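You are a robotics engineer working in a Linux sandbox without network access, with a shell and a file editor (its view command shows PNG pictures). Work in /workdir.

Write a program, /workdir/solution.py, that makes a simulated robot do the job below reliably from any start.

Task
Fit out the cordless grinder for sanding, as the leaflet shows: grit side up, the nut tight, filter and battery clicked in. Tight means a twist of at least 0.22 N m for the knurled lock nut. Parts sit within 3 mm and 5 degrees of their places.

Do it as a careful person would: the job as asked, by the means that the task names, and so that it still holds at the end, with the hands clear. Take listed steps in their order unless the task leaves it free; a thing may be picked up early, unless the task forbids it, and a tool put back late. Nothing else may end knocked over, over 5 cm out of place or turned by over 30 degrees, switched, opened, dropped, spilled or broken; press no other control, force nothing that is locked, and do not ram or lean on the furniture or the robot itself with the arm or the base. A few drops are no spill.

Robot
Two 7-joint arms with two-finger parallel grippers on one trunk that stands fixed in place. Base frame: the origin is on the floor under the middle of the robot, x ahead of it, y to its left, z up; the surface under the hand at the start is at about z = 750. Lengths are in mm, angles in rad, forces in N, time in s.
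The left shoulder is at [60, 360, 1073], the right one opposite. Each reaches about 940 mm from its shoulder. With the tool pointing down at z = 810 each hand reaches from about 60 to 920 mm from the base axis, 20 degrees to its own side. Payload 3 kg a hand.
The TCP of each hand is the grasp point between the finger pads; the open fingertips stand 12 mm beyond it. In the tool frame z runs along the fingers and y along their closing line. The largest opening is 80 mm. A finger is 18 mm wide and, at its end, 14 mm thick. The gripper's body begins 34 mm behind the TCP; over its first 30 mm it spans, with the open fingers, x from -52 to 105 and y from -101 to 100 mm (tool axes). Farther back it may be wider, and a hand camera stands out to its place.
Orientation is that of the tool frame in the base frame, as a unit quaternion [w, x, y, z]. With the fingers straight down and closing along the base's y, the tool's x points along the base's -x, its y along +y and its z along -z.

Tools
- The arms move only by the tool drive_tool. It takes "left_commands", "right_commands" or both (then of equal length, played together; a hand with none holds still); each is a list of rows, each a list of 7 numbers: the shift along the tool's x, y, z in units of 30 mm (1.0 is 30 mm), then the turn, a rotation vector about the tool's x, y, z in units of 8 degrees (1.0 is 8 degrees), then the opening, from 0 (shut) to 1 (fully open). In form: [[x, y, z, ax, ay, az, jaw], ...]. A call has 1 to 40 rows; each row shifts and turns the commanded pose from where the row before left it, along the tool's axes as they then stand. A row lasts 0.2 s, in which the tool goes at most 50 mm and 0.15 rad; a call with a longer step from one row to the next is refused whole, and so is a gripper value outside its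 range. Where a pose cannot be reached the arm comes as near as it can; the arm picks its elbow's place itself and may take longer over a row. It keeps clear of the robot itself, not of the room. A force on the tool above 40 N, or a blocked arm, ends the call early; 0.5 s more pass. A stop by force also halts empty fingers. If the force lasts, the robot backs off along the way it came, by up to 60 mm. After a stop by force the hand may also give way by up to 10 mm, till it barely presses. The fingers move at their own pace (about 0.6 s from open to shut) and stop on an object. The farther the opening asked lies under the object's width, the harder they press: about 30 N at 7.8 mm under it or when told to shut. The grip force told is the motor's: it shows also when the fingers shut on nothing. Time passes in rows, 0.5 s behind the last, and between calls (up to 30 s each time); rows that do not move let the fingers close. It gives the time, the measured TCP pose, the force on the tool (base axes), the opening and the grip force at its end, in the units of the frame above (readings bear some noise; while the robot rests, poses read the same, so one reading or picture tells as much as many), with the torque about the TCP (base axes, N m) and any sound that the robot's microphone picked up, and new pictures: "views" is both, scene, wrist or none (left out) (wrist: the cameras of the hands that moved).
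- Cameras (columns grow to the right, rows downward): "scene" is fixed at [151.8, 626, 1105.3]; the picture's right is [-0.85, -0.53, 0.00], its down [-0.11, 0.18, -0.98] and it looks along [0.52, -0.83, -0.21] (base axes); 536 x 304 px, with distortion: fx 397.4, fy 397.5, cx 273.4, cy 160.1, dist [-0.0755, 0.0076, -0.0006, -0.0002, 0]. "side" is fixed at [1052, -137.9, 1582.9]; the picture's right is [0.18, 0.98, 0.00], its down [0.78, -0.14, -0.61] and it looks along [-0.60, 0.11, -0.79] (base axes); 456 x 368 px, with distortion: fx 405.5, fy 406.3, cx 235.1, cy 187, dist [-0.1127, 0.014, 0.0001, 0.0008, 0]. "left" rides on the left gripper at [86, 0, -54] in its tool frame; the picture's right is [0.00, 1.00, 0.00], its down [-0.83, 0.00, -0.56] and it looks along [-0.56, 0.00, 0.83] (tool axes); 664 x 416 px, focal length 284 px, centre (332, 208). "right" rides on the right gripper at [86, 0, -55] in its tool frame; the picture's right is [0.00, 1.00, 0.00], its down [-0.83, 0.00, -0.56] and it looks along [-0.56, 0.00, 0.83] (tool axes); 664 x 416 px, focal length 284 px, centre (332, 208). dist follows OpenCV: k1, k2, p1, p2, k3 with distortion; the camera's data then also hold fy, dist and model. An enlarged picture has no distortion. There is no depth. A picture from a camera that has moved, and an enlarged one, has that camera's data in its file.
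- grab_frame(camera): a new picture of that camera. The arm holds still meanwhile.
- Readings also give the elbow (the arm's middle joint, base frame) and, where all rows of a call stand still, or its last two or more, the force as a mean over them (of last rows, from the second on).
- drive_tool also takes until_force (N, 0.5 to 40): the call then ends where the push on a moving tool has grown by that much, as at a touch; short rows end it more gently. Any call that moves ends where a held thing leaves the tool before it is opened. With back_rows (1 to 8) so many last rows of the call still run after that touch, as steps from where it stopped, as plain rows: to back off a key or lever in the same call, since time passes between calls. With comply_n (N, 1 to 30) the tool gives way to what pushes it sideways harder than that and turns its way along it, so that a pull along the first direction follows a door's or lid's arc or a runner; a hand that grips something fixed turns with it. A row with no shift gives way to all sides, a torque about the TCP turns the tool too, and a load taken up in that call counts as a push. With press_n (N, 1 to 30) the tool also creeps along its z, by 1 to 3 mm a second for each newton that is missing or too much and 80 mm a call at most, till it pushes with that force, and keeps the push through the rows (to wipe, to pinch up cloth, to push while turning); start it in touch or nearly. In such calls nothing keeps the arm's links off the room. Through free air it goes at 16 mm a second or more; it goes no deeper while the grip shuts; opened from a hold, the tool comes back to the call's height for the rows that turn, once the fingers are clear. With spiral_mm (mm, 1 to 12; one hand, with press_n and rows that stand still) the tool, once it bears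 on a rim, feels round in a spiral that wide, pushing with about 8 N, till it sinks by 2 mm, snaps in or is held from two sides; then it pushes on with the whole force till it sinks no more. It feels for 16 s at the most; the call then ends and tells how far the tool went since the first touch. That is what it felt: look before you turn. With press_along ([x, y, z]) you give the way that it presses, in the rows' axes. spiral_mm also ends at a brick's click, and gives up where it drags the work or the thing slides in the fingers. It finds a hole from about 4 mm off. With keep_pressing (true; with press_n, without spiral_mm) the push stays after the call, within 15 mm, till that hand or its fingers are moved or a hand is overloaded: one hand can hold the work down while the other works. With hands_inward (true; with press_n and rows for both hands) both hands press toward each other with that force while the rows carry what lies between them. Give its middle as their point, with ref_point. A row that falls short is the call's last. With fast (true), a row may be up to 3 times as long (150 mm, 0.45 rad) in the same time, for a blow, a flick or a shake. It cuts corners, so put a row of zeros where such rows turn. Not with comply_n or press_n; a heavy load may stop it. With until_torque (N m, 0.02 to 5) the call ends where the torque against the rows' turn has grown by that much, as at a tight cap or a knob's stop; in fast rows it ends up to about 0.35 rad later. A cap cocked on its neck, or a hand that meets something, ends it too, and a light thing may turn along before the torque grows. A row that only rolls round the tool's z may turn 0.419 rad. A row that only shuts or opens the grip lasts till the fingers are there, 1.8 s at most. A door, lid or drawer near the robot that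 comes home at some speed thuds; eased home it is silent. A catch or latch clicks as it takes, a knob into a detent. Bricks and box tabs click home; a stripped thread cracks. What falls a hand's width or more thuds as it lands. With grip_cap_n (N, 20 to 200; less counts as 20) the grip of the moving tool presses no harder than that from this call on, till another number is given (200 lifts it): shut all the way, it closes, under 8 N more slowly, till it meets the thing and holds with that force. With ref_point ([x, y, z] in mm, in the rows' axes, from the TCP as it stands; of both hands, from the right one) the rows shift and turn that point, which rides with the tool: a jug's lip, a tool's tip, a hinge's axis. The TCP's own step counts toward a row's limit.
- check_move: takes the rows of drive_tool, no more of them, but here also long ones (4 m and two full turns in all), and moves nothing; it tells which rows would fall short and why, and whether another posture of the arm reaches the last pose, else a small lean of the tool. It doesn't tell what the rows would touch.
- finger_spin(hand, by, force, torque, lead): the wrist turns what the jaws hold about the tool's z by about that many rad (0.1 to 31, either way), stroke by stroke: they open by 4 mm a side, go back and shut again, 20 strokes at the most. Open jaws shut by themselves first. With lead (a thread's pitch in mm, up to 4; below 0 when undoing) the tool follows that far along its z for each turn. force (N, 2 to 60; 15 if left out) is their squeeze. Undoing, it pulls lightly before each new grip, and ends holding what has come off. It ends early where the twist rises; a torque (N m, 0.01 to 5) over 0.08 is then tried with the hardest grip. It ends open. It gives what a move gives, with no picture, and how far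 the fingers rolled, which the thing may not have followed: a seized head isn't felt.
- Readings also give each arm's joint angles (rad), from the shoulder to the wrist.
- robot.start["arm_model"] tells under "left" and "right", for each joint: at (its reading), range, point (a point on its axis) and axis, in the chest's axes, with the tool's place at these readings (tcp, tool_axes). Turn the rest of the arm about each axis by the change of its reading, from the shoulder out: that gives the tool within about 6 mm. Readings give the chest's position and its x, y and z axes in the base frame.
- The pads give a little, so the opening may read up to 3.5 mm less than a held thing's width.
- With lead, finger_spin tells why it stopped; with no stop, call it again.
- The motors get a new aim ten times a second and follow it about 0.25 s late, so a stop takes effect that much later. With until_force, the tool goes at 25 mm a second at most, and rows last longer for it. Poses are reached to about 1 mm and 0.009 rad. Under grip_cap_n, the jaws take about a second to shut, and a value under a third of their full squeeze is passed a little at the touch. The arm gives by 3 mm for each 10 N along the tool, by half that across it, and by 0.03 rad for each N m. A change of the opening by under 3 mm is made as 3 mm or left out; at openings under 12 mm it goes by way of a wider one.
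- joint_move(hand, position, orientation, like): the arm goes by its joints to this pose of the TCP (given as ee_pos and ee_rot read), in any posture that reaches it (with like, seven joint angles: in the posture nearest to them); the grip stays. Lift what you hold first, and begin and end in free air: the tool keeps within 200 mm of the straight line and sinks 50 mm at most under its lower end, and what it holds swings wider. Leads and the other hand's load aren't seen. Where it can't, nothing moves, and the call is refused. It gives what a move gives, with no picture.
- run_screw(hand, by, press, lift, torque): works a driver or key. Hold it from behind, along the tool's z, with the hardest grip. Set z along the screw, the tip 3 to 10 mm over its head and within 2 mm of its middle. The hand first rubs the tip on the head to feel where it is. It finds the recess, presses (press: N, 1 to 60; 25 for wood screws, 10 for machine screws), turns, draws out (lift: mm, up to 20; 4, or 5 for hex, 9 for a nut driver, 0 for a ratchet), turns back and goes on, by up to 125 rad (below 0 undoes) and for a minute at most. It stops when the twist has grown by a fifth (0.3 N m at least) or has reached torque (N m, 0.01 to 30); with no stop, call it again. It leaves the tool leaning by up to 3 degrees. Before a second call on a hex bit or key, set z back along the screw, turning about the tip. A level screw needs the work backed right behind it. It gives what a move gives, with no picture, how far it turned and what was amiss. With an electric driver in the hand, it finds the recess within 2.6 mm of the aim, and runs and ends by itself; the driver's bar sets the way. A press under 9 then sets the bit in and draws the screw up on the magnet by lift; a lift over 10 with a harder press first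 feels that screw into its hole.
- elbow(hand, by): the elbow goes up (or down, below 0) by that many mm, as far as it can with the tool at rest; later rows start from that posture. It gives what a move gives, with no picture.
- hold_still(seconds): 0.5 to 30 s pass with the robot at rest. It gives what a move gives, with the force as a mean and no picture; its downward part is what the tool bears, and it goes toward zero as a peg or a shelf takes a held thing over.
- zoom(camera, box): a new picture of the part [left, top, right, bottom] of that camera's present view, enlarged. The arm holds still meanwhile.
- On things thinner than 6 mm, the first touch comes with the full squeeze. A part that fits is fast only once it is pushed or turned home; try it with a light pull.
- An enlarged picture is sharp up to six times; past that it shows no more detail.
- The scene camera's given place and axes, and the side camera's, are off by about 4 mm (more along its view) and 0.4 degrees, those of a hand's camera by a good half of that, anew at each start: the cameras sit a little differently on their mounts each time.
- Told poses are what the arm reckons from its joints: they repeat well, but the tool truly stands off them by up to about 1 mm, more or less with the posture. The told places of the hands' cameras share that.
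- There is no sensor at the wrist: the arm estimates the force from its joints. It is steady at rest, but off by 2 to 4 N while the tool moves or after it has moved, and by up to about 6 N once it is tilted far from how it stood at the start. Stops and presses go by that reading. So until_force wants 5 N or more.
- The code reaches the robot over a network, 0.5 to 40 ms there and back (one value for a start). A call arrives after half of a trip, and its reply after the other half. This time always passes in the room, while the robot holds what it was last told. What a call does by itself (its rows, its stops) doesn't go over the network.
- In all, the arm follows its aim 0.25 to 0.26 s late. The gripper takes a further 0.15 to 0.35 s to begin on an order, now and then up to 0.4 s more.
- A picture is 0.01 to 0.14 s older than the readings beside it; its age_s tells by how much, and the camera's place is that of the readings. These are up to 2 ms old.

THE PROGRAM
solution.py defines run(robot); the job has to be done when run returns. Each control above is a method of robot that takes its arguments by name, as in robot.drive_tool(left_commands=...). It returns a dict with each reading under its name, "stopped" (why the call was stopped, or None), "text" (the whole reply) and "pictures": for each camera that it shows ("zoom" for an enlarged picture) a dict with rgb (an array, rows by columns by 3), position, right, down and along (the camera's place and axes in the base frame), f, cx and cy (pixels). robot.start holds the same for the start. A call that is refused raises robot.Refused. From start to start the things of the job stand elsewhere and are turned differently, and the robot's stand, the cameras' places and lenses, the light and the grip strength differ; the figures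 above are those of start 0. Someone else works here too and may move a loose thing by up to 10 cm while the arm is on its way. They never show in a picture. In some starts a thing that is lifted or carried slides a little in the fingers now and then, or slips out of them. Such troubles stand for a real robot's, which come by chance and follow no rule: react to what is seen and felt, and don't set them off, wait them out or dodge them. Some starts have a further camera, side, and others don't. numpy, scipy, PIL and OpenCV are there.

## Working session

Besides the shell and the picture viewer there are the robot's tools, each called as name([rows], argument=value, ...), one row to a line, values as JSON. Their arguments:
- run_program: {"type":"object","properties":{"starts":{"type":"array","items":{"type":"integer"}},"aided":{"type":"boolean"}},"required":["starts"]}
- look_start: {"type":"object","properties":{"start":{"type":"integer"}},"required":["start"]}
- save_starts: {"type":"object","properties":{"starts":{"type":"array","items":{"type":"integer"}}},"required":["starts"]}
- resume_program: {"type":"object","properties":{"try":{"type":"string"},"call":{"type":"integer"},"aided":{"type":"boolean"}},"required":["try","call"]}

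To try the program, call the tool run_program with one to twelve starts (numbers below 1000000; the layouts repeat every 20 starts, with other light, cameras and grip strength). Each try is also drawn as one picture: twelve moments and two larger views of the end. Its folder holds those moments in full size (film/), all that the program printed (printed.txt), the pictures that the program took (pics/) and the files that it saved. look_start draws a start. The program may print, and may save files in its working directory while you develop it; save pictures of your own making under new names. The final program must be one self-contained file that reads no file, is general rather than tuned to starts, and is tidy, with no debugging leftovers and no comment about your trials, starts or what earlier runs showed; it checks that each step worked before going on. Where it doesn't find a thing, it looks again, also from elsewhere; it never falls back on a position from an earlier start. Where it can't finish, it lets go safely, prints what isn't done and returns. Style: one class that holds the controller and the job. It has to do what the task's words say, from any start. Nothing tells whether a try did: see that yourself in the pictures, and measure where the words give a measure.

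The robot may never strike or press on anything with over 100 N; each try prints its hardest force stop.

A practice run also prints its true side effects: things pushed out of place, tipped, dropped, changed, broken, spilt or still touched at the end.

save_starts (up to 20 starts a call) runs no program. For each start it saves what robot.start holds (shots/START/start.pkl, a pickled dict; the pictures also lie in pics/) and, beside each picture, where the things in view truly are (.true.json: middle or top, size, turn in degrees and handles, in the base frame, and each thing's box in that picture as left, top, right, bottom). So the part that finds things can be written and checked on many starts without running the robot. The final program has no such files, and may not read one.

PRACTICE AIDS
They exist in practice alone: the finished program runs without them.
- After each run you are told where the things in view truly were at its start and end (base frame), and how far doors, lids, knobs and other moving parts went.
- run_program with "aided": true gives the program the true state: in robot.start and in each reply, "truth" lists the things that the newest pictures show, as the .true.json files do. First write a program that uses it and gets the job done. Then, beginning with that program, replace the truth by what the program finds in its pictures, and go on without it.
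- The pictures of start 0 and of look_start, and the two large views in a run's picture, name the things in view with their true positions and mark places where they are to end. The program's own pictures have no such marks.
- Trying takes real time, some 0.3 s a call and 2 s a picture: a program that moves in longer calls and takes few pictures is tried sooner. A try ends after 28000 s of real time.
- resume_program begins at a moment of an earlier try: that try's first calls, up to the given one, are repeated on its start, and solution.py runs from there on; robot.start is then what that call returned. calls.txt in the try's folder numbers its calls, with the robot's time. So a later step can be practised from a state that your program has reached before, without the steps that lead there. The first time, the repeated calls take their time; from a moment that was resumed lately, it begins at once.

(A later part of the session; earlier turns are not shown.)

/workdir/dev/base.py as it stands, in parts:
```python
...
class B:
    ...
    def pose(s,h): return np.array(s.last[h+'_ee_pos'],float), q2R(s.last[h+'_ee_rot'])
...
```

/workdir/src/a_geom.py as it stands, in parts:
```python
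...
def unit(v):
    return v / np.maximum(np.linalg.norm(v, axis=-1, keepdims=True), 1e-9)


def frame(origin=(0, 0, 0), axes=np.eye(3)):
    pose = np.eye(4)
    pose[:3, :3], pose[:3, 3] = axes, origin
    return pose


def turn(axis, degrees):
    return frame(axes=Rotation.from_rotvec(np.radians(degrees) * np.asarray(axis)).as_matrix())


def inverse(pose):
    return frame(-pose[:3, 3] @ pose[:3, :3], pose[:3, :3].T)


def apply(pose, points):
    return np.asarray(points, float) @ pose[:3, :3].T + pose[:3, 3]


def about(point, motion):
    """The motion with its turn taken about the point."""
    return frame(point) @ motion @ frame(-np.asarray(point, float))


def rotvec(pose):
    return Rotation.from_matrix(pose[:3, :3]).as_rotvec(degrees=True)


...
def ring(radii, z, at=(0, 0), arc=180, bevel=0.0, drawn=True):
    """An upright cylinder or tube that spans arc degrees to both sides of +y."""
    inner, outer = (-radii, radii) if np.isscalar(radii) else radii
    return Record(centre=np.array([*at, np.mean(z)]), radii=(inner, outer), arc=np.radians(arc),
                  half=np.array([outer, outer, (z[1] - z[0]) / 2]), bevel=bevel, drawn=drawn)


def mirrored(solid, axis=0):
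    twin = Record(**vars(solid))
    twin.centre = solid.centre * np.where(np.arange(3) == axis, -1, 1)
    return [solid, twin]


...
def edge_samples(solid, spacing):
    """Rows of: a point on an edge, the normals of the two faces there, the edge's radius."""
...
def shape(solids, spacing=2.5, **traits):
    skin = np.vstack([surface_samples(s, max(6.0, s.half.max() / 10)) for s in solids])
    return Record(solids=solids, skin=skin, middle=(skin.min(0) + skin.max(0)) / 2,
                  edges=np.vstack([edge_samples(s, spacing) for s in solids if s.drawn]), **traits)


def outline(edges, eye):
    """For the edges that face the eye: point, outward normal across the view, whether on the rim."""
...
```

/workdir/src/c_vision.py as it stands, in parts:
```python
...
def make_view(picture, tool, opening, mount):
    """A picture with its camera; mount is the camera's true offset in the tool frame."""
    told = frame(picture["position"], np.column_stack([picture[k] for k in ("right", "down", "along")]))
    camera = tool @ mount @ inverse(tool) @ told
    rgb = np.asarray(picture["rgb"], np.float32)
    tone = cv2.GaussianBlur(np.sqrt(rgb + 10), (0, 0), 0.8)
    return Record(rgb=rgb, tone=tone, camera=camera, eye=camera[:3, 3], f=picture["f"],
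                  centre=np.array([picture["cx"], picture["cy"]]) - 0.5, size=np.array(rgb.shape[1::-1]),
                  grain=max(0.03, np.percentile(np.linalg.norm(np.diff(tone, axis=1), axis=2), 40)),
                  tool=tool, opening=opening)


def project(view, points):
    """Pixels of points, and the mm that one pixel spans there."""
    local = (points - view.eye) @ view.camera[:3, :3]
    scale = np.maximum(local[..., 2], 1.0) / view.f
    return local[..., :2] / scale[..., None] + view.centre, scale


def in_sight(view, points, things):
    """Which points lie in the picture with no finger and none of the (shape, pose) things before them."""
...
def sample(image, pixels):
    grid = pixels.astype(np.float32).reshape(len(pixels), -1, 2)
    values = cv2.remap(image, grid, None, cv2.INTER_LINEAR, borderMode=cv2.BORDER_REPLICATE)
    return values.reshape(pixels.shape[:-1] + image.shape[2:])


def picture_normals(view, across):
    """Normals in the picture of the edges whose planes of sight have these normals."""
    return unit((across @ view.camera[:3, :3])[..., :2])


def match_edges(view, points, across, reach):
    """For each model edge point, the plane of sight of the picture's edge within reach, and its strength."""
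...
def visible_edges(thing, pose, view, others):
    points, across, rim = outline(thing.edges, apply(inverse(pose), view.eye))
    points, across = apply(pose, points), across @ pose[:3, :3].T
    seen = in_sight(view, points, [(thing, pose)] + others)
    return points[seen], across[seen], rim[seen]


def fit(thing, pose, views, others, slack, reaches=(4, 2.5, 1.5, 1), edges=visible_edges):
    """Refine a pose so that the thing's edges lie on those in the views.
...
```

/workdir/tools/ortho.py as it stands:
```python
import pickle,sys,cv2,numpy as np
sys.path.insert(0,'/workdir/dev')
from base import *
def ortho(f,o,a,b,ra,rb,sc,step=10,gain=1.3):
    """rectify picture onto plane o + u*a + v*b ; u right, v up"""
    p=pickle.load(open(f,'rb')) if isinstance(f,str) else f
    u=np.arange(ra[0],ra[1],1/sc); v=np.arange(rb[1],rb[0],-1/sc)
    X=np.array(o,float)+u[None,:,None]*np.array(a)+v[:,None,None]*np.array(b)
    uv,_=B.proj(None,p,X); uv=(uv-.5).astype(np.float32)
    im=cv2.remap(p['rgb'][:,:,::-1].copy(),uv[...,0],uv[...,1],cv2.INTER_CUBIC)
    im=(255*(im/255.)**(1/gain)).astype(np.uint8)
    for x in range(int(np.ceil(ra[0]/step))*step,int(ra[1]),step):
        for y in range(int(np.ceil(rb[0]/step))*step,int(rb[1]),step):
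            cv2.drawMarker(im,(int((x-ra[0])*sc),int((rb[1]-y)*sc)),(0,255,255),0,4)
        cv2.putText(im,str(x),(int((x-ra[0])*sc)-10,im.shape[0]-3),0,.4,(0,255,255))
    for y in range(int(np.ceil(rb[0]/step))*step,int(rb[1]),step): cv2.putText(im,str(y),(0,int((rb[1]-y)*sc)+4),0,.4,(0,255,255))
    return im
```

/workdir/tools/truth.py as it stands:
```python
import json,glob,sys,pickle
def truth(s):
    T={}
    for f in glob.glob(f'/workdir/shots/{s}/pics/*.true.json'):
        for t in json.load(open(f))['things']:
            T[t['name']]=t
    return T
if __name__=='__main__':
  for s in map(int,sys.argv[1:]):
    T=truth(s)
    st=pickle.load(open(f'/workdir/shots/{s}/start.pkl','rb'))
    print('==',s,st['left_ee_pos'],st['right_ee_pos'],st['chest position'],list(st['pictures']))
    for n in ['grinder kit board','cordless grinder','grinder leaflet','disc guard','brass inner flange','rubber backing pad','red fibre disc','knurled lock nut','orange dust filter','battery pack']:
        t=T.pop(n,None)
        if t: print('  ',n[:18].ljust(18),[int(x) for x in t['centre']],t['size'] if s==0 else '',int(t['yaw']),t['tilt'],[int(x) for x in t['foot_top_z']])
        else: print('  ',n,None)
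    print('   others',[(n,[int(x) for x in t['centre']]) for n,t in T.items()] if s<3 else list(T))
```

View /workdir/runs/007_start12/film.png

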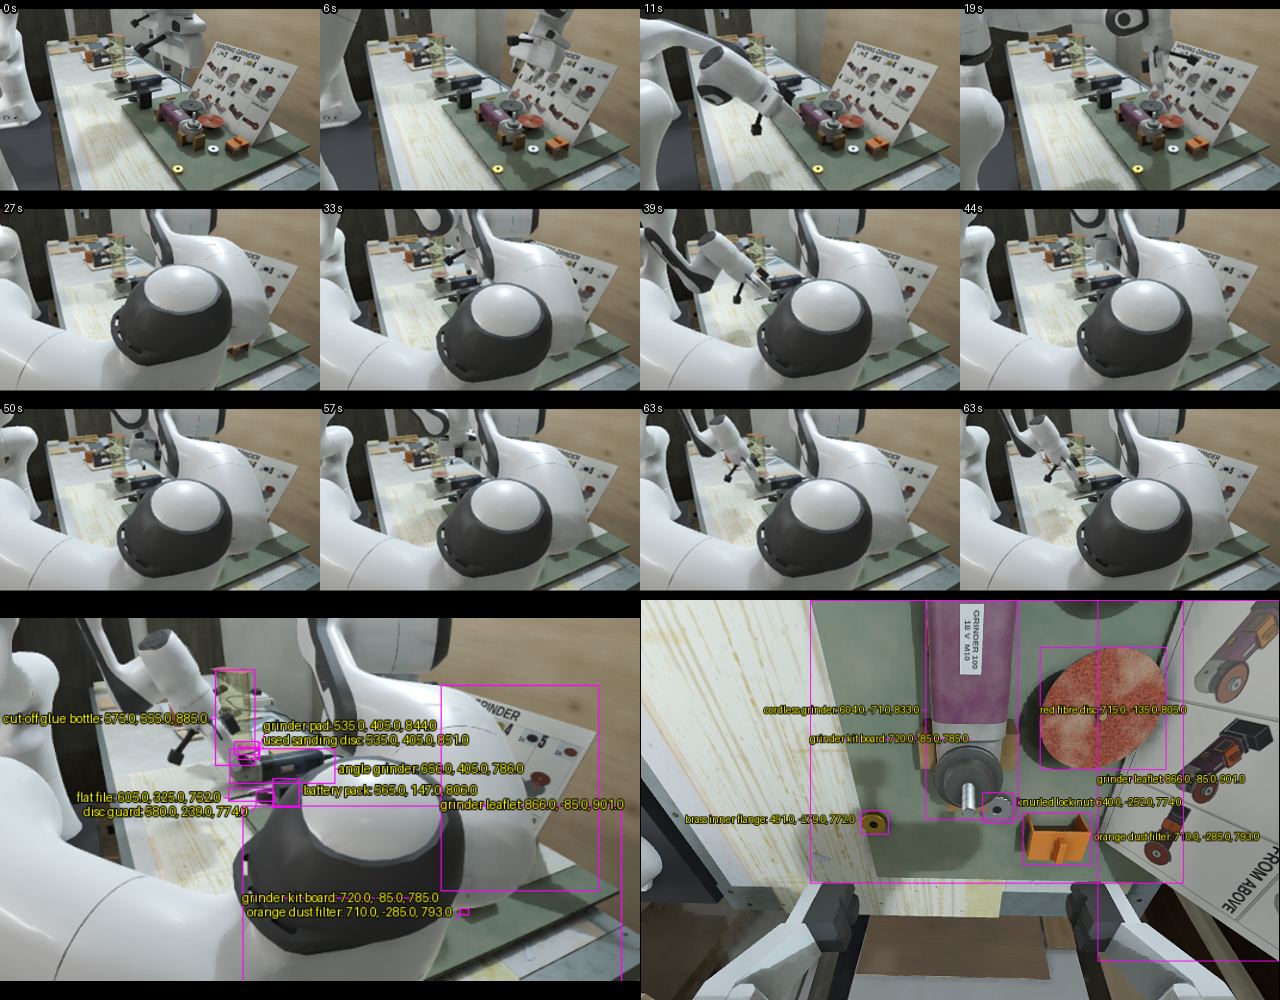

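```bash
cd /workdir; cat > tools/core.py <<'E'
import glob,pickle,sys,json,time
for _f in sorted(glob.glob('/workdir/src/*.py')): exec(compile(open(_f).read(),_f,'exec'))
np.set_printoptions(precision=2, suppress=True, linewidth=170)
def rpose(r,h):
    q=r[h+'_ee_rot']; return frame(r[h+'_ee_pos'],Rotation.from_quat([*q[1:],q[0]]).as_matrix())
def load(f,mount=None):
    p=pickle.load(open(f,'rb')); r=p['read']
    h=min(('left','right'),key=lambda h:np.linalg.norm(np.array(r[h+'_ee_pos'])-p['position']))
    v=make_view(p,rpose(r,h),r[h+'_opening'],np.eye(4) if mount is None else mount[h]); v.hand=h; v.name=f; v.truth=p.get('truth'); v.pic=p
    return v
def draw(v,things,others=(),sc=1,gain=1.4):
    im=(255*(v.rgb[:,:,::-1]/255)**(1/gain)).astype(np.uint8); im=cv2.resize(im,None,fx=sc,fy=sc,interpolation=cv2.INTER_CUBIC)
    for i,(s,p) in enumerate(things):
        P,A,rim=visible_edges(s,p,v,[t for j,t in enumerate(things) if j!=i]+list(others))
        for q,r in zip(project(v,P)[0],rim): cv2.circle(im,tuple(np.round(((q+.5)*sc-.5)*8).astype(int)),6,(0,0,255) if r else (255,255,0),-1,cv2.LINE_AA,3)
    return im[::-1,::-1].copy()
def mont(ims,cols,out='/tmp/m.png'):
    H=max(i.shape[0] for i in ims);W=max(i.shape[1] for i in ims)
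    M=np.zeros((-(-len(ims)//cols)*H,cols*W,3),np.uint8)
    for k,i in enumerate(ims): M[k//cols*H:k//cols*H+i.shape[0],k%cols*W:k%cols*W+i.shape[1]]=i
    cv2.imwrite(out,M)
E
cat > tools/measure.py <<'E'
from core import *
from collections import defaultdict
sets={'a':(sorted(glob.glob('/workdir/runs/007_start12/v*.pkl')),dict(KIT=frame((605,-180,768)),PAD=frame((715,0,796)),DISC=frame((715,-135,804)),FILTER=frame((710,-285,768)),NUT=frame((640,-252,774)),FLANGE=frame((491,-279,772.5)),BATTERY=frame((565,151,806)),GUARD=frame((580,239,774))@turn(Z,183)@turn(X,10)@frame((0,-17,-17)))),
 'b':([f for f in sorted(glob.glob('/workdir/runs/004_start13/*.pkl')) if not re.search('/(sc|side)',f)],dict(KIT=frame((605,-80,768)),PAD=frame((715,100,796)),DISC=frame((715,-35,804)),FILTER=frame((710,-185,768)),NUT=frame((620,-162,774)),FLANGE=frame((451,-260,754.5)),BATTERY=frame((565,251,806)),GUARD=frame((710,230,768))))}
SH={n:globals()[n] for n in sets['a'][1]}
val=defaultdict(float); sig={}
def six(k): 
    x=np.array([val[k+(i,)] for i in range(6)]); return frame(x[:3])@turn(x[3:],np.degrees(1))
V=[]
for s,(fs,_) in sets.items():
    for f in fs:
        v=load(f); v.set=s; v.cam0=v.camera.copy(); v.grp=(s,)+tuple(np.round(v.tool[:3,3]/25+.31).astype(int)); V.append(v)
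for it,reach in enumerate([5,4,3,2.5,2,2,1.5,1.2,1,.8,.8]):
    rows=[]
    for v in V:
        v.camera=about(v.tool[:3,3],six(('v',v.grp)))@v.cam0@six(('m',v.set,v.hand)); v.eye=v.camera[:3,3]
        th={n:(SH[n],about(p[:3,3],six(('p',v.set,n)))@p) for n,p in sets[v.set][1].items()}; v.th=list(th.values())
        for n,(sh,p) in th.items():
            E=[];I=[]
            for k,so in enumerate(sh.solids):
                if so.drawn: e=edge_samples(so,2.5); E.append(e); I+= [k]*len(e)
            E=np.vstack(E); I=np.array(I); eye=apply(inverse(p),v.eye)
            si=unit(eye-E[:,:3]); keep=(((E[:,3:6]*si).sum(1)>0)|((E[:,6:9]*si).sum(1)>0))&(np.linalg.norm(np.cross(np.cross(E[:,3:6],E[:,6:9]),si),axis=1)>.3)
            P,A,rim=outline(E,eye); E=E[keep]; I=I[keep]; P=apply(p,P); A=A@p[:3,:3].T
            s=in_sight(v,P,v.th); P,A,rim,E,I=P[s],A[s],rim[s],E[s],I[s]
            if not len(P): continue
            N,st,sc=match_edges(v,P,A,reach); r=((P-v.eye)*N).sum(1)
            w=st*np.where(rim,1,np.where(E[:,9]>1.1,.02,.4))/(.05+2*sc**2)/(1+(r/np.maximum(reach/2.5,sc))**2)**2
            J={}
            Nc=N@v.camera[:3,:3]; Pc=(P-v.eye)@v.camera[:3,:3]
            for key,M,sg in [(('v',v.grp),-np.hstack([N,np.cross(P-v.tool[:3,3],N)]),(.15,.001)),(('m',v.set,v.hand),-np.hstack([Nc,np.cross(Pc,Nc)]),(2.5,.005)),(('p',v.set,n),np.hstack([N,np.cross(P-p[:3,3],N)]),(.01,.00003) if n=='KIT' else (2,.05) if (n,v.set)==('GUARD','a') else (.1,.002))]:
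                for i in range(6): J[key+(i,)]=M[:,i]; sig[key+(i,)]=sg[i//3]
            No=N@p[:3,:3]
            if it>=3:
              for k in set(I):
                so=sh.solids[k]
                for F in (E[:,3:6],E[:,6:9]):
                    d=(No*F).sum(1)*(I==k); o=E[:,:3]-so.centre
                    fs={(a,s):F[:,a]*s>.99 for a in ((0,1,2) if so.radii is None else (2,)) for s in(-1,1)}
                    if so.radii is not None:
                        rad=(unit(o*[1,1,0])*F).sum(1); fs[('r',-1)]=rad<-.99; fs[('r',1)]=rad>.99; fs[('arc',1)]=(abs(rad)<.01)&(abs(F[:,2])<.01)
                    for fk,m in fs.items():
                        if (d*m).any(): key=('f',n,k)+fk; J[key]=J.get(key,0)+d*m; sig[key]=1.
            rows.append((J,r,w))
    keys={k:i for i,k in enumerate(sig)}; H=np.diag([1/sig[k]**2 for k in keys]); g=np.array([val[k]/sig[k]**2*(k[0]!='f') for k in keys])
    for J,r,w in rows:
        ix=[keys[k] for k in J]; M=np.array(list(J.values())); H[np.ix_(ix,ix)]+=M*w@M.T; g[ix]+=M*w@r
    d=-np.linalg.solve(H,g)
    for k,i in keys.items():
        val[k]+=d[i]
        if k[0]=='f':
            so=SH[k[1]].solids[k[2]]; so.half=so.half.copy(); so.centre=so.centre.astype(float).copy()
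            if k[3]=='r': so.radii=(so.radii[0]-d[i]*(k[4]<0),so.radii[1]+d[i]*(k[4]>0))
            elif k[3]=='arc': so.arc+=d[i]/np.mean(so.radii)
            else: so.half[k[3]]+=d[i]/2; so.centre[k[3]]+=k[4]*d[i]/2
    r=np.concatenate([x[1] for x in rows]); w=np.concatenate([x[2] for x in rows]); print(it,len(r),np.sqrt((w*r*r).sum()/w.sum()),np.median(abs(r)))
for s in 'ab':
    for h in('left','right'): m=six(('m',s,h)); print(s,h,m[:3,3],rotvec(m))
print('arm err',np.array([[val[('v',g,i)] for i in range(6)] for g in {v.grp for v in V}]).std(0)*[1,1,1,57,57,57])
for s in 'ab':
    for n in SH: m=six(('p',s,n)); print(s,n,m[:3,3],rotvec(m))
for n,sh in SH.items():
    sh.edges=np.vstack([edge_samples(s,2.5) for s in sh.solids if s.drawn])
    for k,so in enumerate(sh.solids):
        if so.drawn: print(n,k,*np.c_[so.centre-so.half,so.centre+so.half][0 if so.radii is None else 2:],'' if so.radii is None else (np.array(so.radii),round(np.degrees(so.arc),1)))
pickle.dump({(s,h):six(('m',s,h)) for s in 'ab' for h in ('left','right')},open('/tmp/mounts.pkl','wb'))
mont([draw(v,v.th,sc=.9) for v in V if re.search('(v01_n|v01_0|v04_0|v04_1|v04_2|v08_0|v08_1|v11_1|v12_2|v13_1|v06_1|bat4)',v.name)],3)
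E
cd tools; time python3 measure.py
```

```text
0 65483 0.9454344456822839 1.0315842670571271
1 64832 0.6312913145051007 0.6789671083053932
2 64632 0.46315265867515476 0.519136737982584
3 64603 0.393056485361986 0.46444543429741303
4 66294 0.293769138695835 0.35086765187128865
5 66659 0.2685905971419047 0.30440731633425633
6 68185 0.21962249672379913 0.262762439989757
7 69401 0.1912746544358607 0.2359669792580518
8 69221 0.1738075151146808 0.21852236955172089
9 69601 0.16291771143540723 0.20920231551545498
10 69578 0.1610223885428231 0.20495452483938692
a left [-0.67  1.93  2.33] [-0.02  0.03  0.21]
a right [ 0.1  -2.63  0.16] [-0.23 -0.04  0.05]
b left [-0.22 -0.38  2.06] [ 0.09 -0.07 -0.02]
b right [ 1.27 -2.16 -1.92] [-0.03 -0.08 -0.16]
arm err [0.12 0.1  0.1  0.04 0.03 0.03]
a KIT [0.01 0.   0.  ] [-0.  0. -0.]
a PAD [-0.05 -0.06 -0.08] [-0.04  0.12  0.  ]
a DISC [-0.1  -0.09 -0.02] [ 0.07 -0.01  0.  ]
a FILTER [-0.04  0.07  0.07] [-0.07  0.07  0.01]
a NUT [-0.17 -0.1   0.06] [ 0.    0.01 -0.  ]
a FLANGE [-0.13 -0.09  0.  ] [-0.01 -0.02  0.  ]
a BATTERY [-0.01  0.04 -0.  ] [0.02 0.06 0.01]
a GUARD [-0.28  0.66 -0.3 ] [0.3  0.66 0.02]
b KIT [ 0. -0. -0.] [-0.  0. -0.]
b PAD [-0.11  0.03  0.08] [ 0.16  0.01 -0.  ]
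b DISC [-0.15  0.05  0.02] [0.15 0.03 0.  ]
b FILTER [ 0.05 -0.07 -0.07] [ 0.03 -0.01 -0.01]
b NUT [-0.13 -0.04 -0.06] [ 0.01 -0.01  0.  ]
b FLANGE [-0.  0. -0.] [ 0.  0. -0.]
b BATTERY [ 0.01 -0.04  0.  ] [ 0.02 -0.06 -0.02]
b GUARD [ 0.11 -0.07  0.  ] [-0.19  0.06  0.03]
KIT 0 [-130.    360.58] [-204.85  394.85] [-18.01  -0.18] 
KIT 1 [ 84.22 118.99] (array([-4.7 ,  4.75]), np.float64(180.0))
KIT 2 [70.25 84.09] (array([-20.  ,  19.88]), np.float64(180.0))
KIT 3 [65.76 71.56] (array([-28.5 ,  29.03]), np.float64(180.0))
KIT 4 [-3.31  3.59] [-24.9  -19.37] [70.   82.09] 
KIT 7 [-27.86  27.78] [ 38.11 198.05] [14.12 69.63] 
KIT 8 [-29.02  28.88] [189.76 200.29] [10.85 71.97] 
KIT 9 [15.72 25.82] [199.   207.05] [16.23 68.02] 
KIT 10 [-26.01 -15.44] [199.   207.07] [16.33 67.87] 
KIT 11 [-28.79  28.83] [198.04 250.11] [10.17 15.84] 
KIT 12 [-18.38  17.41] [125.1  127.54] [68.   72.53] 
KIT 13 [-17.66  17.37] [172.94 177.16] [68.   72.43] 
KIT 14 [-7.09  7.18] [ 81.03 119.3 ] [69.   72.44] 
KIT 15 [29.74 43.79] [-3.95 29.64] [-0.2  48.48] 
KIT 16 [-43.91 -30.52] [-3.99 29.62] [-0.26 48.7 ] 
KIT 17 [29.53 43.85] [175.11 199.16] [ 0.34 44.11] 
KIT 18 [-44.07 -29.7 ] [175.06 199.08] [ 0.14 43.96] 
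KIT 19 [-20.13  19.84] [-46.04 -32.88] [-0.05 51.9 ] 
KIT 20 [-24.02  23.91] [250.81 261.98] [ 0.06 14.99] 
KIT 21 [-0.09 36.02] (array([-14.  ,  12.88]), np.float64(180.0))
KIT 23 [-0.06 28.  ] (array([-14.  ,  12.79]), np.float64(180.0))
KIT 25 [ 82.8  126.95] [340.09 360.09] [0.87 7.4 ] 
PAD 0 [ 9.88 14.13] (array([ 5.04, 49.69]), np.float64(180.0))
DISC 0 [1.34 1.43] (array([ 5.59, 49.9 ]), np.float64(180.0))
FILTER 0 [-31.85  32.  ] [-22.31  21.86] [34.15 36.1 ] 
FILTER 1 [31.38 31.9 ] [-22.09  21.27] [-0.88 36.26] 
FILTER 2 [-31.95 -29.69] [-22.15  21.57] [-0.14 35.91] 
FILTER 3 [-3.86  3.84] [-15.09  14.58] [36.42 48.94] 
NUT 0 [-6.22  5.82] (array([ 5.3 , 17.36]), np.float64(180.0))
FLANGE 0 [-3.71  4.01] (array([ 5.11, 14.93]), np.float64(180.0))
BATTERY 0 [-27.8   27.92] [-21.81  19.97] [-37.84  38.02] 
BATTERY 1 [-15.21  15.3 ] [-28.25 -18.  ] [-33.11  13.83] 
GUARD 0 [0.2  9.85] (array([20.5, 23.8]), np.float64(166.5))
GUARD 1 [7.64 9.77] (array([23.72, 56.04]), np.float64(89.8))
GUARD 2 [ 7.54 33.64] (array([55.89, 55.93]), np.float64(89.9))
real	1m33.098s
user	1m32.697s
sys	0m1.501s
```

View /tmp/m.png

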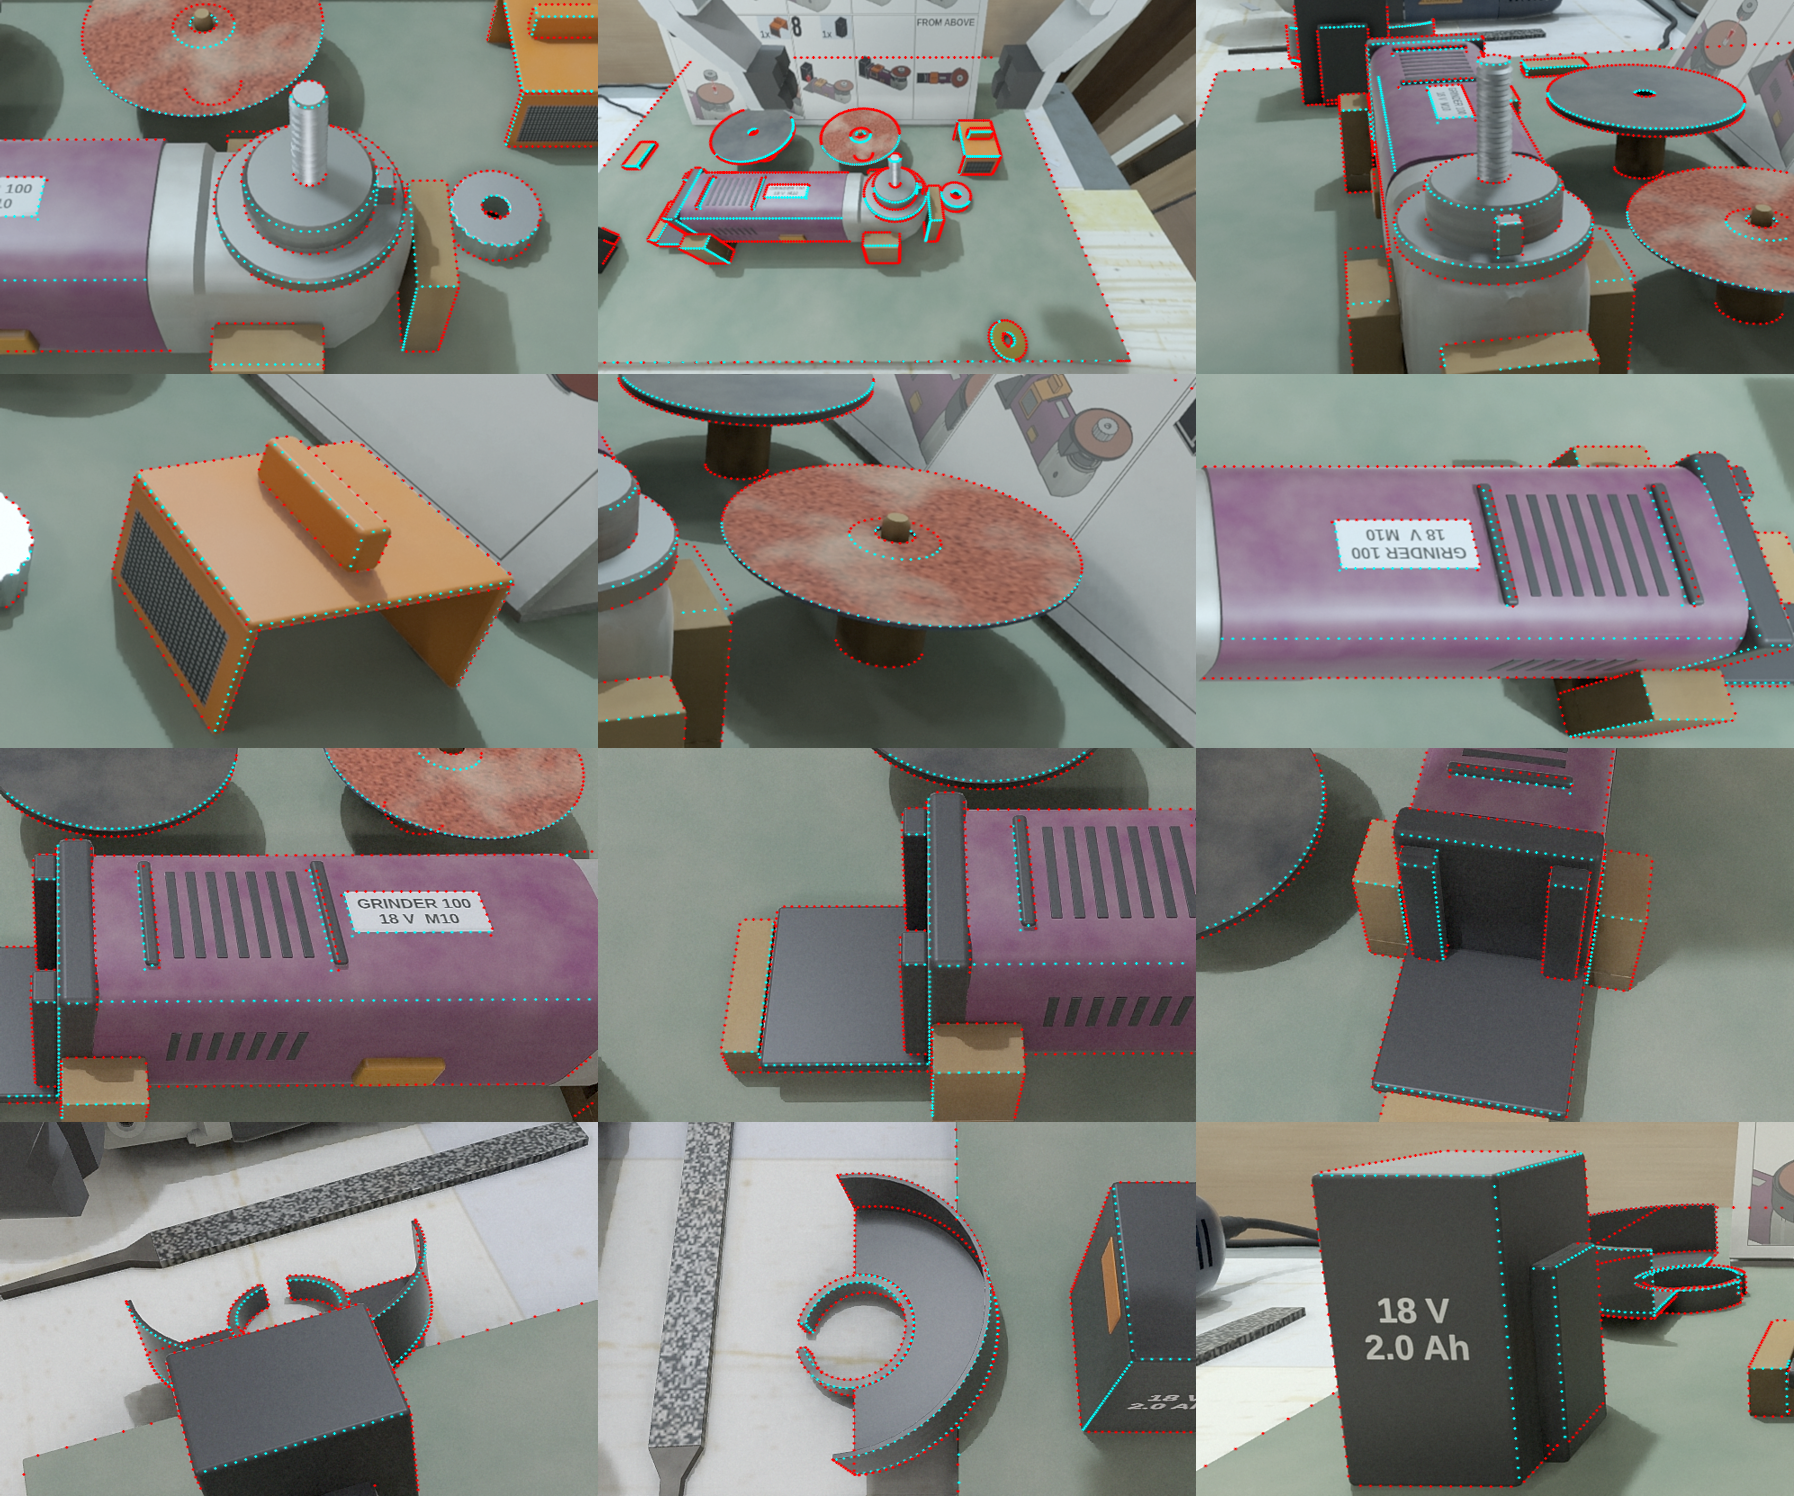

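```bash
cd /workdir; python3 - <<'E'
import re
s=open('src/c_vision.py').read()
s=s.replace("mount is the camera's true offset in the tool frame","mount is how far the camera truly stands off its told pose").replace("camera = tool @ mount @ inverse(tool) @ told","camera = told @ mount")
open('src/c_vision.py','w').write(s)
E
cd tools; python3 - <<'E'
from core import *
from ortho import ortho
M=pickle.load(open('/tmp/mounts.pkl','rb')); ims=[]
for n in ['fr0','fr1','fl0','fl1']:
    v=load('/workdir/runs/007_start12/%s.pkl'%n,{h:M['a',h] for h in('left','right')})
    c=inverse(v.tool)@v.camera; p=dict(v.pic); p.update(position=c[:3,3],right=c[:3,0],down=c[:3,1],along=c[:3,2]); print(c[:3,3],v.opening,(c@inverse(M['a',v.hand]))[:3])
    s=1 if n[-1]=='1' else -1
    ims.append(ortho(p,[8.75,s*v.opening/2,0],[0,s,0],[0,0,1],(-12,32),(-24,24),14,step=5))
mont(ims,2)
E
```

```text
[ 86.98  -1.   -52.89] 80.0 [[ -0.    -0.83  -0.56  84.9 ]
 [  1.    -0.    -0.    -1.1 ]
 [  0.    -0.56   0.83 -54.5 ]]
[ 86.98  -1.   -52.89] 80.0 [[ -0.    -0.83  -0.56  84.9 ]
 [  1.    -0.    -0.    -1.1 ]
 [  0.    -0.56   0.83 -54.5 ]]
[ 82.95  -0.19 -53.53] 80.0 [[ -0.    -0.83  -0.56  85.85]
 [  1.    -0.    -0.     0.49]
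 [  0.    -0.56   0.83 -54.37]]
[ 82.95  -0.19 -53.53] 80.0 [[ -0.    -0.83  -0.56  85.85]
 [  1.    -0.    -0.     0.49]
 [  0.    -0.56   0.83 -54.37]]
```

View /tmp/m.png

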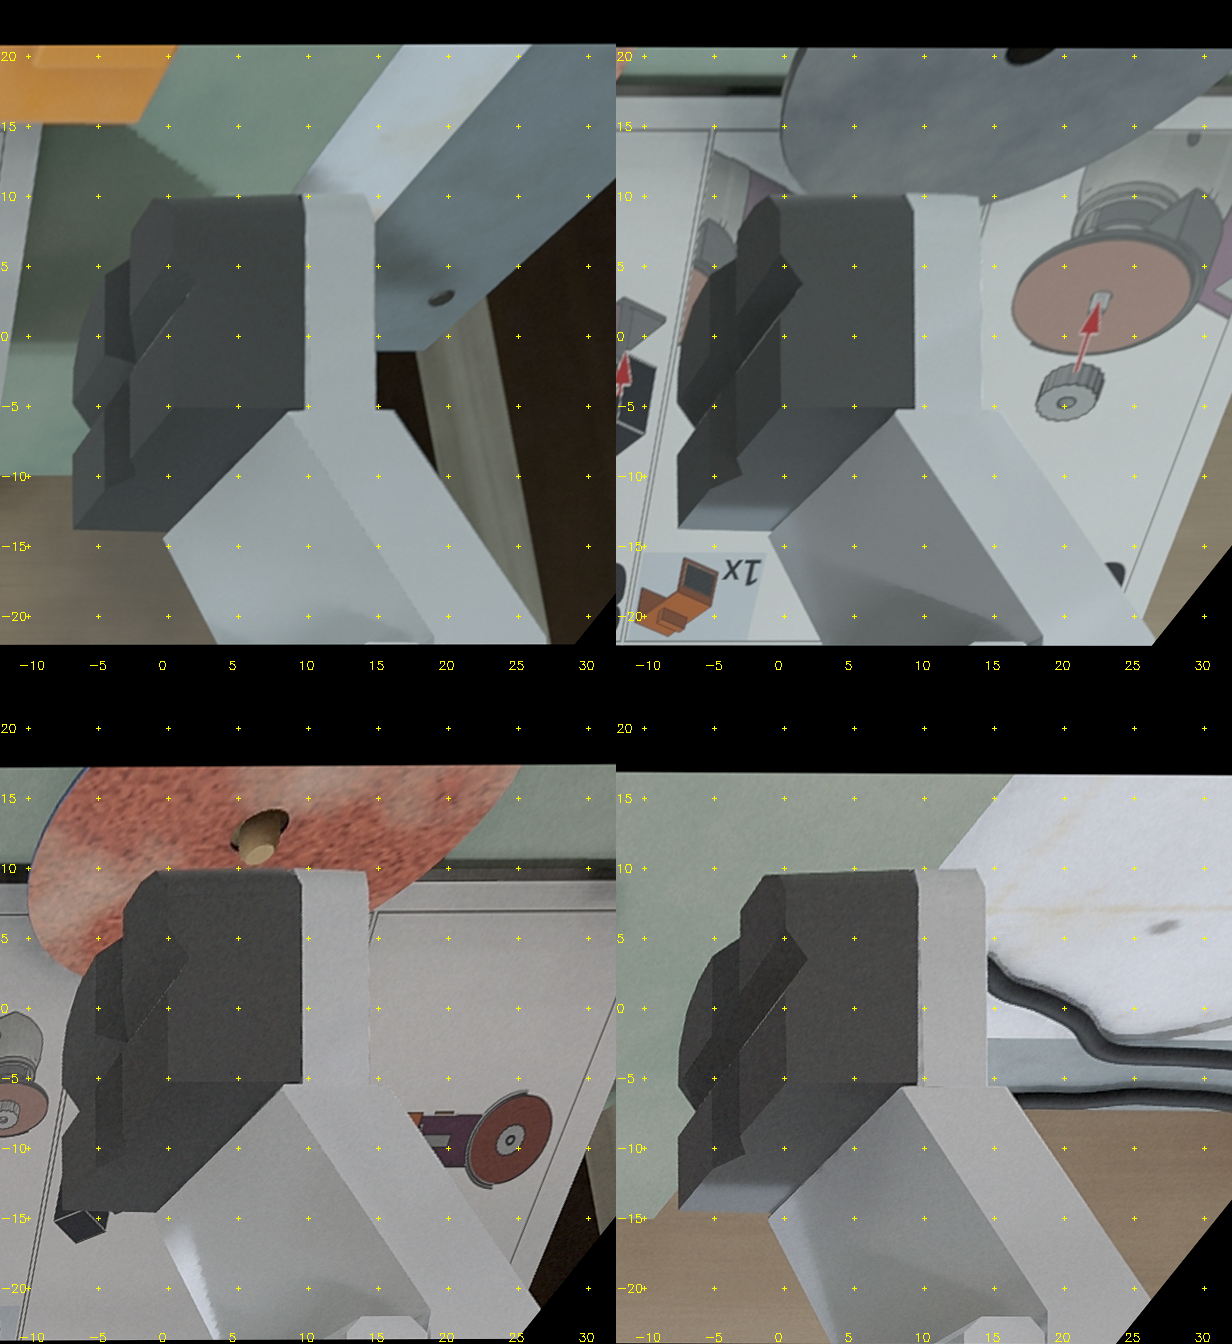

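```bash
cd /workdir; cat > src/b_models.py <<'E'
# ---------------------------------------------------------------- the things of the job

def tint(hue, saturation, value=(0.08, 9)):
    """A test for pixels of a colour, on white-balanced HSV."""
    def test(hsv):
        h, s, v = np.moveaxis(hsv, -1, 0)
        return (((h - hue[0]) % 360 <= hue[1] - hue[0]) & (s >= saturation[0]) & (s <= saturation[1])
                & (v >= value[0]) & (v <= value[1]))
    return test


def grey(value):
    green, plain = tint((75, 175), (0.12, 1), (0.1, 9)), tint((0, 360), (0, 0.35), value)
    return lambda hsv: plain(hsv) & ~green(hsv)


# The kit's frame: on the board's top under the spindle, y along the grinder to its battery, z up.
BENCH_Z = 750
BOARD = box((-130, 360), (-205, 395), (-18, 0), 0.5)
DISC_POST, PAD_POST = np.array([110, 45, 36]), np.array([110, 180, 28])
SPINDLE_TOP = 119
KIT = shape([
    BOARD,
    ring(4.75, (84, SPINDLE_TOP), bevel=0.7), ring(20, (70, 84), bevel=2.5), ring(29, (66, 71.7), bevel=1),
    box(3.5, (-25, -19), (70, 82), 0.7),                                             # key
    ring(31, (12, 66), bevel=5, drawn=False), box(27, (0, 56), (14, 69), 9, drawn=False),
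    box(27.9, (38, 200), (14, 70), 9), box(7.1, (81, 119), (69, 70.3)),              # body, label
    box((-33, -27), (80, 108), (34, 52), drawn=False),                               # switch
    box(17.7, (123, 127), (68, 72.7), 1.5), box(17.7, (173, 177), (68, 72.7), 1.5),  # filter's ribs
    box(29, (189.8, 200.2), (11, 72), 2), box(28.9, (198, 250), (10, 16), 1),        # battery's seat
    *mirrored(box((15.6, 26), (199, 207), (16, 68), 0.8)),
    *mirrored(box((29.6, 44), (-4, 29.6), (0, 44), 0.5)),                            # cradle
    *mirrored(box((29.6, 44), (175, 199), (0, 44), 0.5)),
    box(20, (-46, -32.8), (0, 52), 0.5), box(24, (250.8, 262), (0, 15), 0.5),
    ring(12.9, (0, 36), DISC_POST[:2]), ring(4, (36, 43), DISC_POST[:2], drawn=False),
    ring(12.9, (0, 28), PAD_POST[:2]), ring(4, (28, 36), PAD_POST[:2], drawn=False),
    box((83, 127), (340, 360), (0, 7.5), 0.5),                                       # guard's rest
], spacing=4, colour=tint((290, 350), (0.2, 1)))
GRINDER_BACK = np.array([0, 115, 60])
LEAFLET = shape([box((0, 120), 210, (0, 328))], spacing=50)
LEAFLET_POSE = frame((163, 95, 2)) @ turn(Y, 35)

GUARD = shape([ring((20.5, 23.9), (0, 10), arc=166.5), ring((23.8, 57), (7.6, 9.8), arc=90),
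               ring((56, 57.8), (7.6, 33.8), arc=90)], name="guard", colour=grey((0, 0.7)))
FLANGE = shape([ring((5.2, 15), (-4.5, 4.5), bevel=0.8)], 1.5, name="flange", colour=tint((38, 68), (0.25, 1)))
PAD = shape([ring((5.2, 49.9), (10, 14), bevel=0.8), ring((5.2, 20), (0, 10.5), drawn=False)],
            name="backing pad", colour=grey((0, 0.75)))
DISC = shape([ring((5.6, 49.9), (0, 1.5))], name="fibre disc", colour=tint((-10, 22), (0.25, 0.8)))
NUT = shape([ring((5.3, 17.4), (-6, 6), bevel=0.3)], 1.5, name="lock nut", colour=grey((0.15, 9)))
FILTER = shape([box(32, 22, (34.5, 36.5), 0.5), *mirrored(box((29.7, 32), 22, (0, 36), 0.5)),
                box(4, 15, (35, 49), 1.2)], name="filter", colour=tint((15, 38), (0.55, 1)))
BATTERY = shape([box(28, 21, 38, 1.5), box(15.1, (-27, -18), (-33, 14), 1.5)],
                name="battery", colour=grey((0, 0.7)))

# Edges of a finger as its hand's camera sees them; y counts from the face of the pad.
FINGER_EDGES = np.array([
    [(8.75, 9.6, -4.5), (8.75, 9.6, 8.5)], [(8.75, 14.55, -4.5), (8.75, 14.55, 8.5)],
    [(8.2, 0.5, 10.45), (8.2, 13.5, 10.45)], [(-8.75, 0.5, -5.3), (-8.75, 7.5, -5.3)],
    [(8, 8.45, -5.3), (-8, 8.45, -5.3)], [(8.75, 16.3, -6), (8.75, 25, -19)],
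    [(-8.75, 0, -4.8), (-8.75, 0, 1)]])


def finger_solids(opening, margin=0.0):
    """The two fingers in the tool frame."""
    side = opening / 2
    return [*mirrored(box(8.8 + margin, (side - margin, side + 14.6 + margin), (-5.5 - margin, 12 + margin)), 1),
            *mirrored(box(10 + margin, (side + 8, side + 21 + margin), (-15, -5)), 1),
            *mirrored(box(10.5 + margin, (side + 12, side + 26.5 + margin), (-36, -14)), 1)]


E
cat >> src/c_vision.py <<'E'
def edge_distances(view):
    """For each of eight edge directions, how many pixels each pixel lies from such an edge."""
    if not hasattr(view, "distances"):
        dx, dy = (cv2.Sobel(view.tone, -1, *order) / (8 * view.grain) for order in ((1, 0), (0, 1)))
        xx, xy, yy = (cv2.GaussianBlur((a * b).sum(2), (0, 0), 0.6) for a, b in ((dx, dx), (dx, dy), (dy, dy)))
        direction = np.arctan2(2 * xy, xx - yy) / 2
        strength = 20 * np.sqrt(np.hypot(xx - yy, 2 * xy))
        edges = cv2.Canny((strength * np.cos(direction)).astype(np.int16),
                          (strength * np.sin(direction)).astype(np.int16), 30, 60, L2gradient=True) > 0
        view.distances = np.array([
            cv2.distanceTransform(np.uint8(~(edges & (np.cos(2 * direction - k * np.pi / 4) > 0.7))), cv2.DIST_L2, 3)
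            for k in range(8)])
        view.distances[:, [0, -1]] = view.distances[:, :, [0, -1]] = 99
    return view.distances


def edge_scores(view, edges, shifts, tolerance, most=90):
    """How well the model's edges lie on the picture's for each shift of them, from 0 to 1."""
    points, across, rim = (column[::len(column) // most + 1] for column in edges)
    if not len(points):
        return np.zeros(len(shifts))
    normal = picture_normals(view, across)
    kind = np.round(np.arctan2(normal[:, 1], normal[:, 0]) * 8 / np.pi).astype(int) % 8
    pixels, scale = project(view, points + shifts[:, None])
    column, row = np.moveaxis(np.clip(pixels + 0.5, 0, view.size - 1).astype(int), -1, 0)
    miss = np.minimum(edge_distances(view)[kind, row, column], 99) * scale
    worth = np.where(rim, 1.0, 0.5)
    return np.exp(-(miss / (tolerance + 0.5 * scale)) ** 2) @ worth / worth.sum()


def grid(reach, step, height=0):
    """Shifts on a square grid, on several levels if a height is given."""
    side, levels = np.arange(-reach, reach + 0.01, step), np.arange(-height, height + 0.01, step)
    return np.stack(np.meshgrid(side, side, levels), -1).reshape(-1, 3)


def finger_edges(_thing, pose, view, _others):
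    ends = FINGER_EDGES + view.opening / 2 * Y
    ends = apply(pose, np.vstack([ends, ends * (1, -1, 1)]))
    points = np.vstack([np.linspace(a, b, 16) for a, b in ends])
    across = unit(np.cross(np.repeat(ends[:, 1] - ends[:, 0], 16, axis=0), view.eye - points))
    return points, across, np.ones(len(points), bool)


def find_mount(view):
    """How far a hand's camera stands off its told pose, from where it sees the open fingers."""
    shifts = grid(8, 0.8, 8) @ view.tool[:3, :3].T
    scores = edge_scores(view, finger_edges(None, view.tool, view, None), shifts, 0.6)
    found = fit(Record(middle=np.zeros(3)), frame(shifts[scores.argmax()]) @ view.tool, [view], None,
                (3, 3, 3, 0.2, 0.2, 0.2), (1.2, 0.8, 0.6), finger_edges)
    return inverse(view.camera) @ view.tool @ inverse(found.pose) @ view.camera, found.support


def white_of(view):
    """The colour that the pale bench has in this view."""
    pixels = view.rgb[::3, ::3].reshape(-1, 3)
    low, high = np.percentile(pixels.min(1), (88, 98))
    return np.median(pixels[(pixels.min(1) >= low) & (pixels.min(1) <= high)], axis=0)


E
cd tools; cat > t_mount.py <<'E'
from core import *
from truth import truth
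from collections import defaultdict
E=[];C=defaultdict(list)
for s in range(40):
    st=pickle.load(open(f'/workdir/shots/{s}/start.pkl','rb')); T=truth(s)
    kit=frame(np.array(T['red fibre disc']['centre'])*[1,1,0]+[-110,-45,768])
    for h in('left','right'):
        v=make_view(st['pictures'][h],rpose(st,h),st[h+'_opening'],np.eye(4))
        m,sup=find_mount(v); v=make_view(st['pictures'][h],rpose(st,h),st[h+'_opening'],m)
        oth=[(PAD,kit@frame(PAD_POST)),(DISC,kit@frame(DISC_POST)),(LEAFLET,kit@LEAFLET_POSE)]
        f=fit(KIT,kit,[v],oth,(5,5,5,.5,.5,.5)); d=inverse(kit)@f.pose
        e=apply(f.pose@inverse(kit),v.tool[:3,3])-v.tool[:3,3]
        if f.count>500: E.append([*m[:3,3],*rotvec(m),sup,*e,*rotvec(d),f.support,*(apply(d,(0,100,50))-(0,100,50))])
        if s in(12,13) or sup<.6: print(s,h,m[:3,3],rotvec(m),sup,v.grain)
        w=white_of(v); hsv=cv2.cvtColor(cv2.GaussianBlur(v.rgb/w,(0,0),1).astype(np.float32),cv2.COLOR_RGB2HSV)
        c=lambda n,o:np.array(T[n]['centre'])+o if n in T else np.zeros(3)
        for n,P in dict(board=apply(kit,(-90,120,0)),shadow=apply(kit,(100,110,0)),table=apply(kit,(-100,470,-18)),body=apply(kit,(0,65,70)),wood=apply(kit,(-37,10,44)),flange=c('brass inner flange',(0,10,4)),nut=c('knurled lock nut',(0,11,6)),pad=c('rubber backing pad',(20,0,7)),disc=c('red fibre disc',(20,0,0)),filt=c('orange dust filter',(-18,0,12)),bat=c('battery pack',(0,0,10))).items():
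            if in_sight(v,P[None]+Z,[(KIT,kit)])[0]: C[n].append(sample(hsv,project(v,P[None])[0].round())[0])
E=np.array(E); print(len(E)); print(E.mean(0)); print(E.std(0)); print(E.min(0)); print(E.max(0))
for n,c in C.items(): print(n,len(c),*np.percentile(c,(0,10,50,90,100),axis=0).T)
E
time python3 t_mount.py
```

```text
12 left [-0.77  1.46  2.56] [0.01 0.04 0.13] 0.9113311253295835 0.057287034
12 right [ 0.01 -2.37 -0.1 ] [ 0.01  0.01 -0.02] 0.9239789289488199 0.032116387
13 left [-0.31 -0.55  2.16] [ 0.03 -0.02 -0.02] 0.9414814161099164 0.04833353
13 right [ 1.06 -2.05 -1.24] [ 0.02 -0.08 -0.22] 0.886837144735943 0.06569614
76
[ 0.24 -0.44  0.1   0.02 -0.02 -0.05  0.94  0.14 -0.09 -0.31 -0.03  0.04  0.04  0.81 -0.1  -0.18 -0.25]
[1.5  1.59 2.91 0.02 0.04 0.1  0.03 0.71 0.6  0.93 0.11 0.14 0.15 0.03 0.98 0.81 0.84]
[-2.73 -4.88 -7.17 -0.02 -0.14 -0.34  0.87 -2.01 -1.26 -3.34 -0.24 -0.25 -0.23  0.73 -2.08 -2.3  -1.97]
[3.7  3.65 6.52 0.07 0.07 0.14 0.98 1.89 1.71 1.85 0.32 0.37 0.4  0.88 2.24 1.57 1.6 ]
shadow 76 [  9.82  49.66 125.21 137.06 146.2 ] [0.02 0.07 0.1  0.11 0.53] [0.28 0.32 0.54 0.65 0.77]
pad 76 [ 29.34  47.45 168.4  213.92 217.05] [0.   0.02 0.07 0.1  0.13] [0.24 0.28 0.33 0.68 0.83]
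disc 74 [ 8.83  9.55 10.49 11.39 11.8 ] [0.52 0.55 0.57 0.59 0.61] [0.57 0.63 0.7  0.79 0.85]
bat 59 [ 84.85 113.54 213.57 220.42 230.35] [0.03 0.06 0.1  0.13 0.26] [0.09 0.11 0.32 0.45 0.64]
board 65 [ 88.6  103.14 127.92 138.31 147.49] [0.08 0.09 0.11 0.13 0.14] [0.51 0.55 0.63 0.73 0.79]
body 67 [269.06 277.73 302.94 322.63 325.46] [0.12 0.13 0.19 0.36 0.4 ] [0.44 0.46 0.65 0.89 0.96]
wood 57 [32.3  32.98 34.24 35.44 36.48] [0.38 0.4  0.42 0.46 0.47] [0.45 0.53 0.64 0.74 0.79]
flange 43 [43.03 43.38 45.71 49.29 58.16] [0.18 0.43 0.69 0.75 0.78] [0.44 0.53 0.77 1.2  1.5 ]
nut 51 [  9.79  19.34 215.12 222.62 242.97] [0.02 0.04 0.09 0.1  0.17] [0.21 0.48 0.9  1.28 1.35]
filt 58 [23.27 25.01 26.9  28.   29.08] [0.44 0.6  0.66 0.72 0.75] [0.76 0.81 0.94 1.05 1.08]
table 36 [  6.19  35.58 144.48 214.99 222.41] [0.   0.01 0.02 0.03 0.04] [0.97 0.99 1.02 1.07 1.09]
real	0m18.063s
user	0m24.920s
sys	0m1.127s
```

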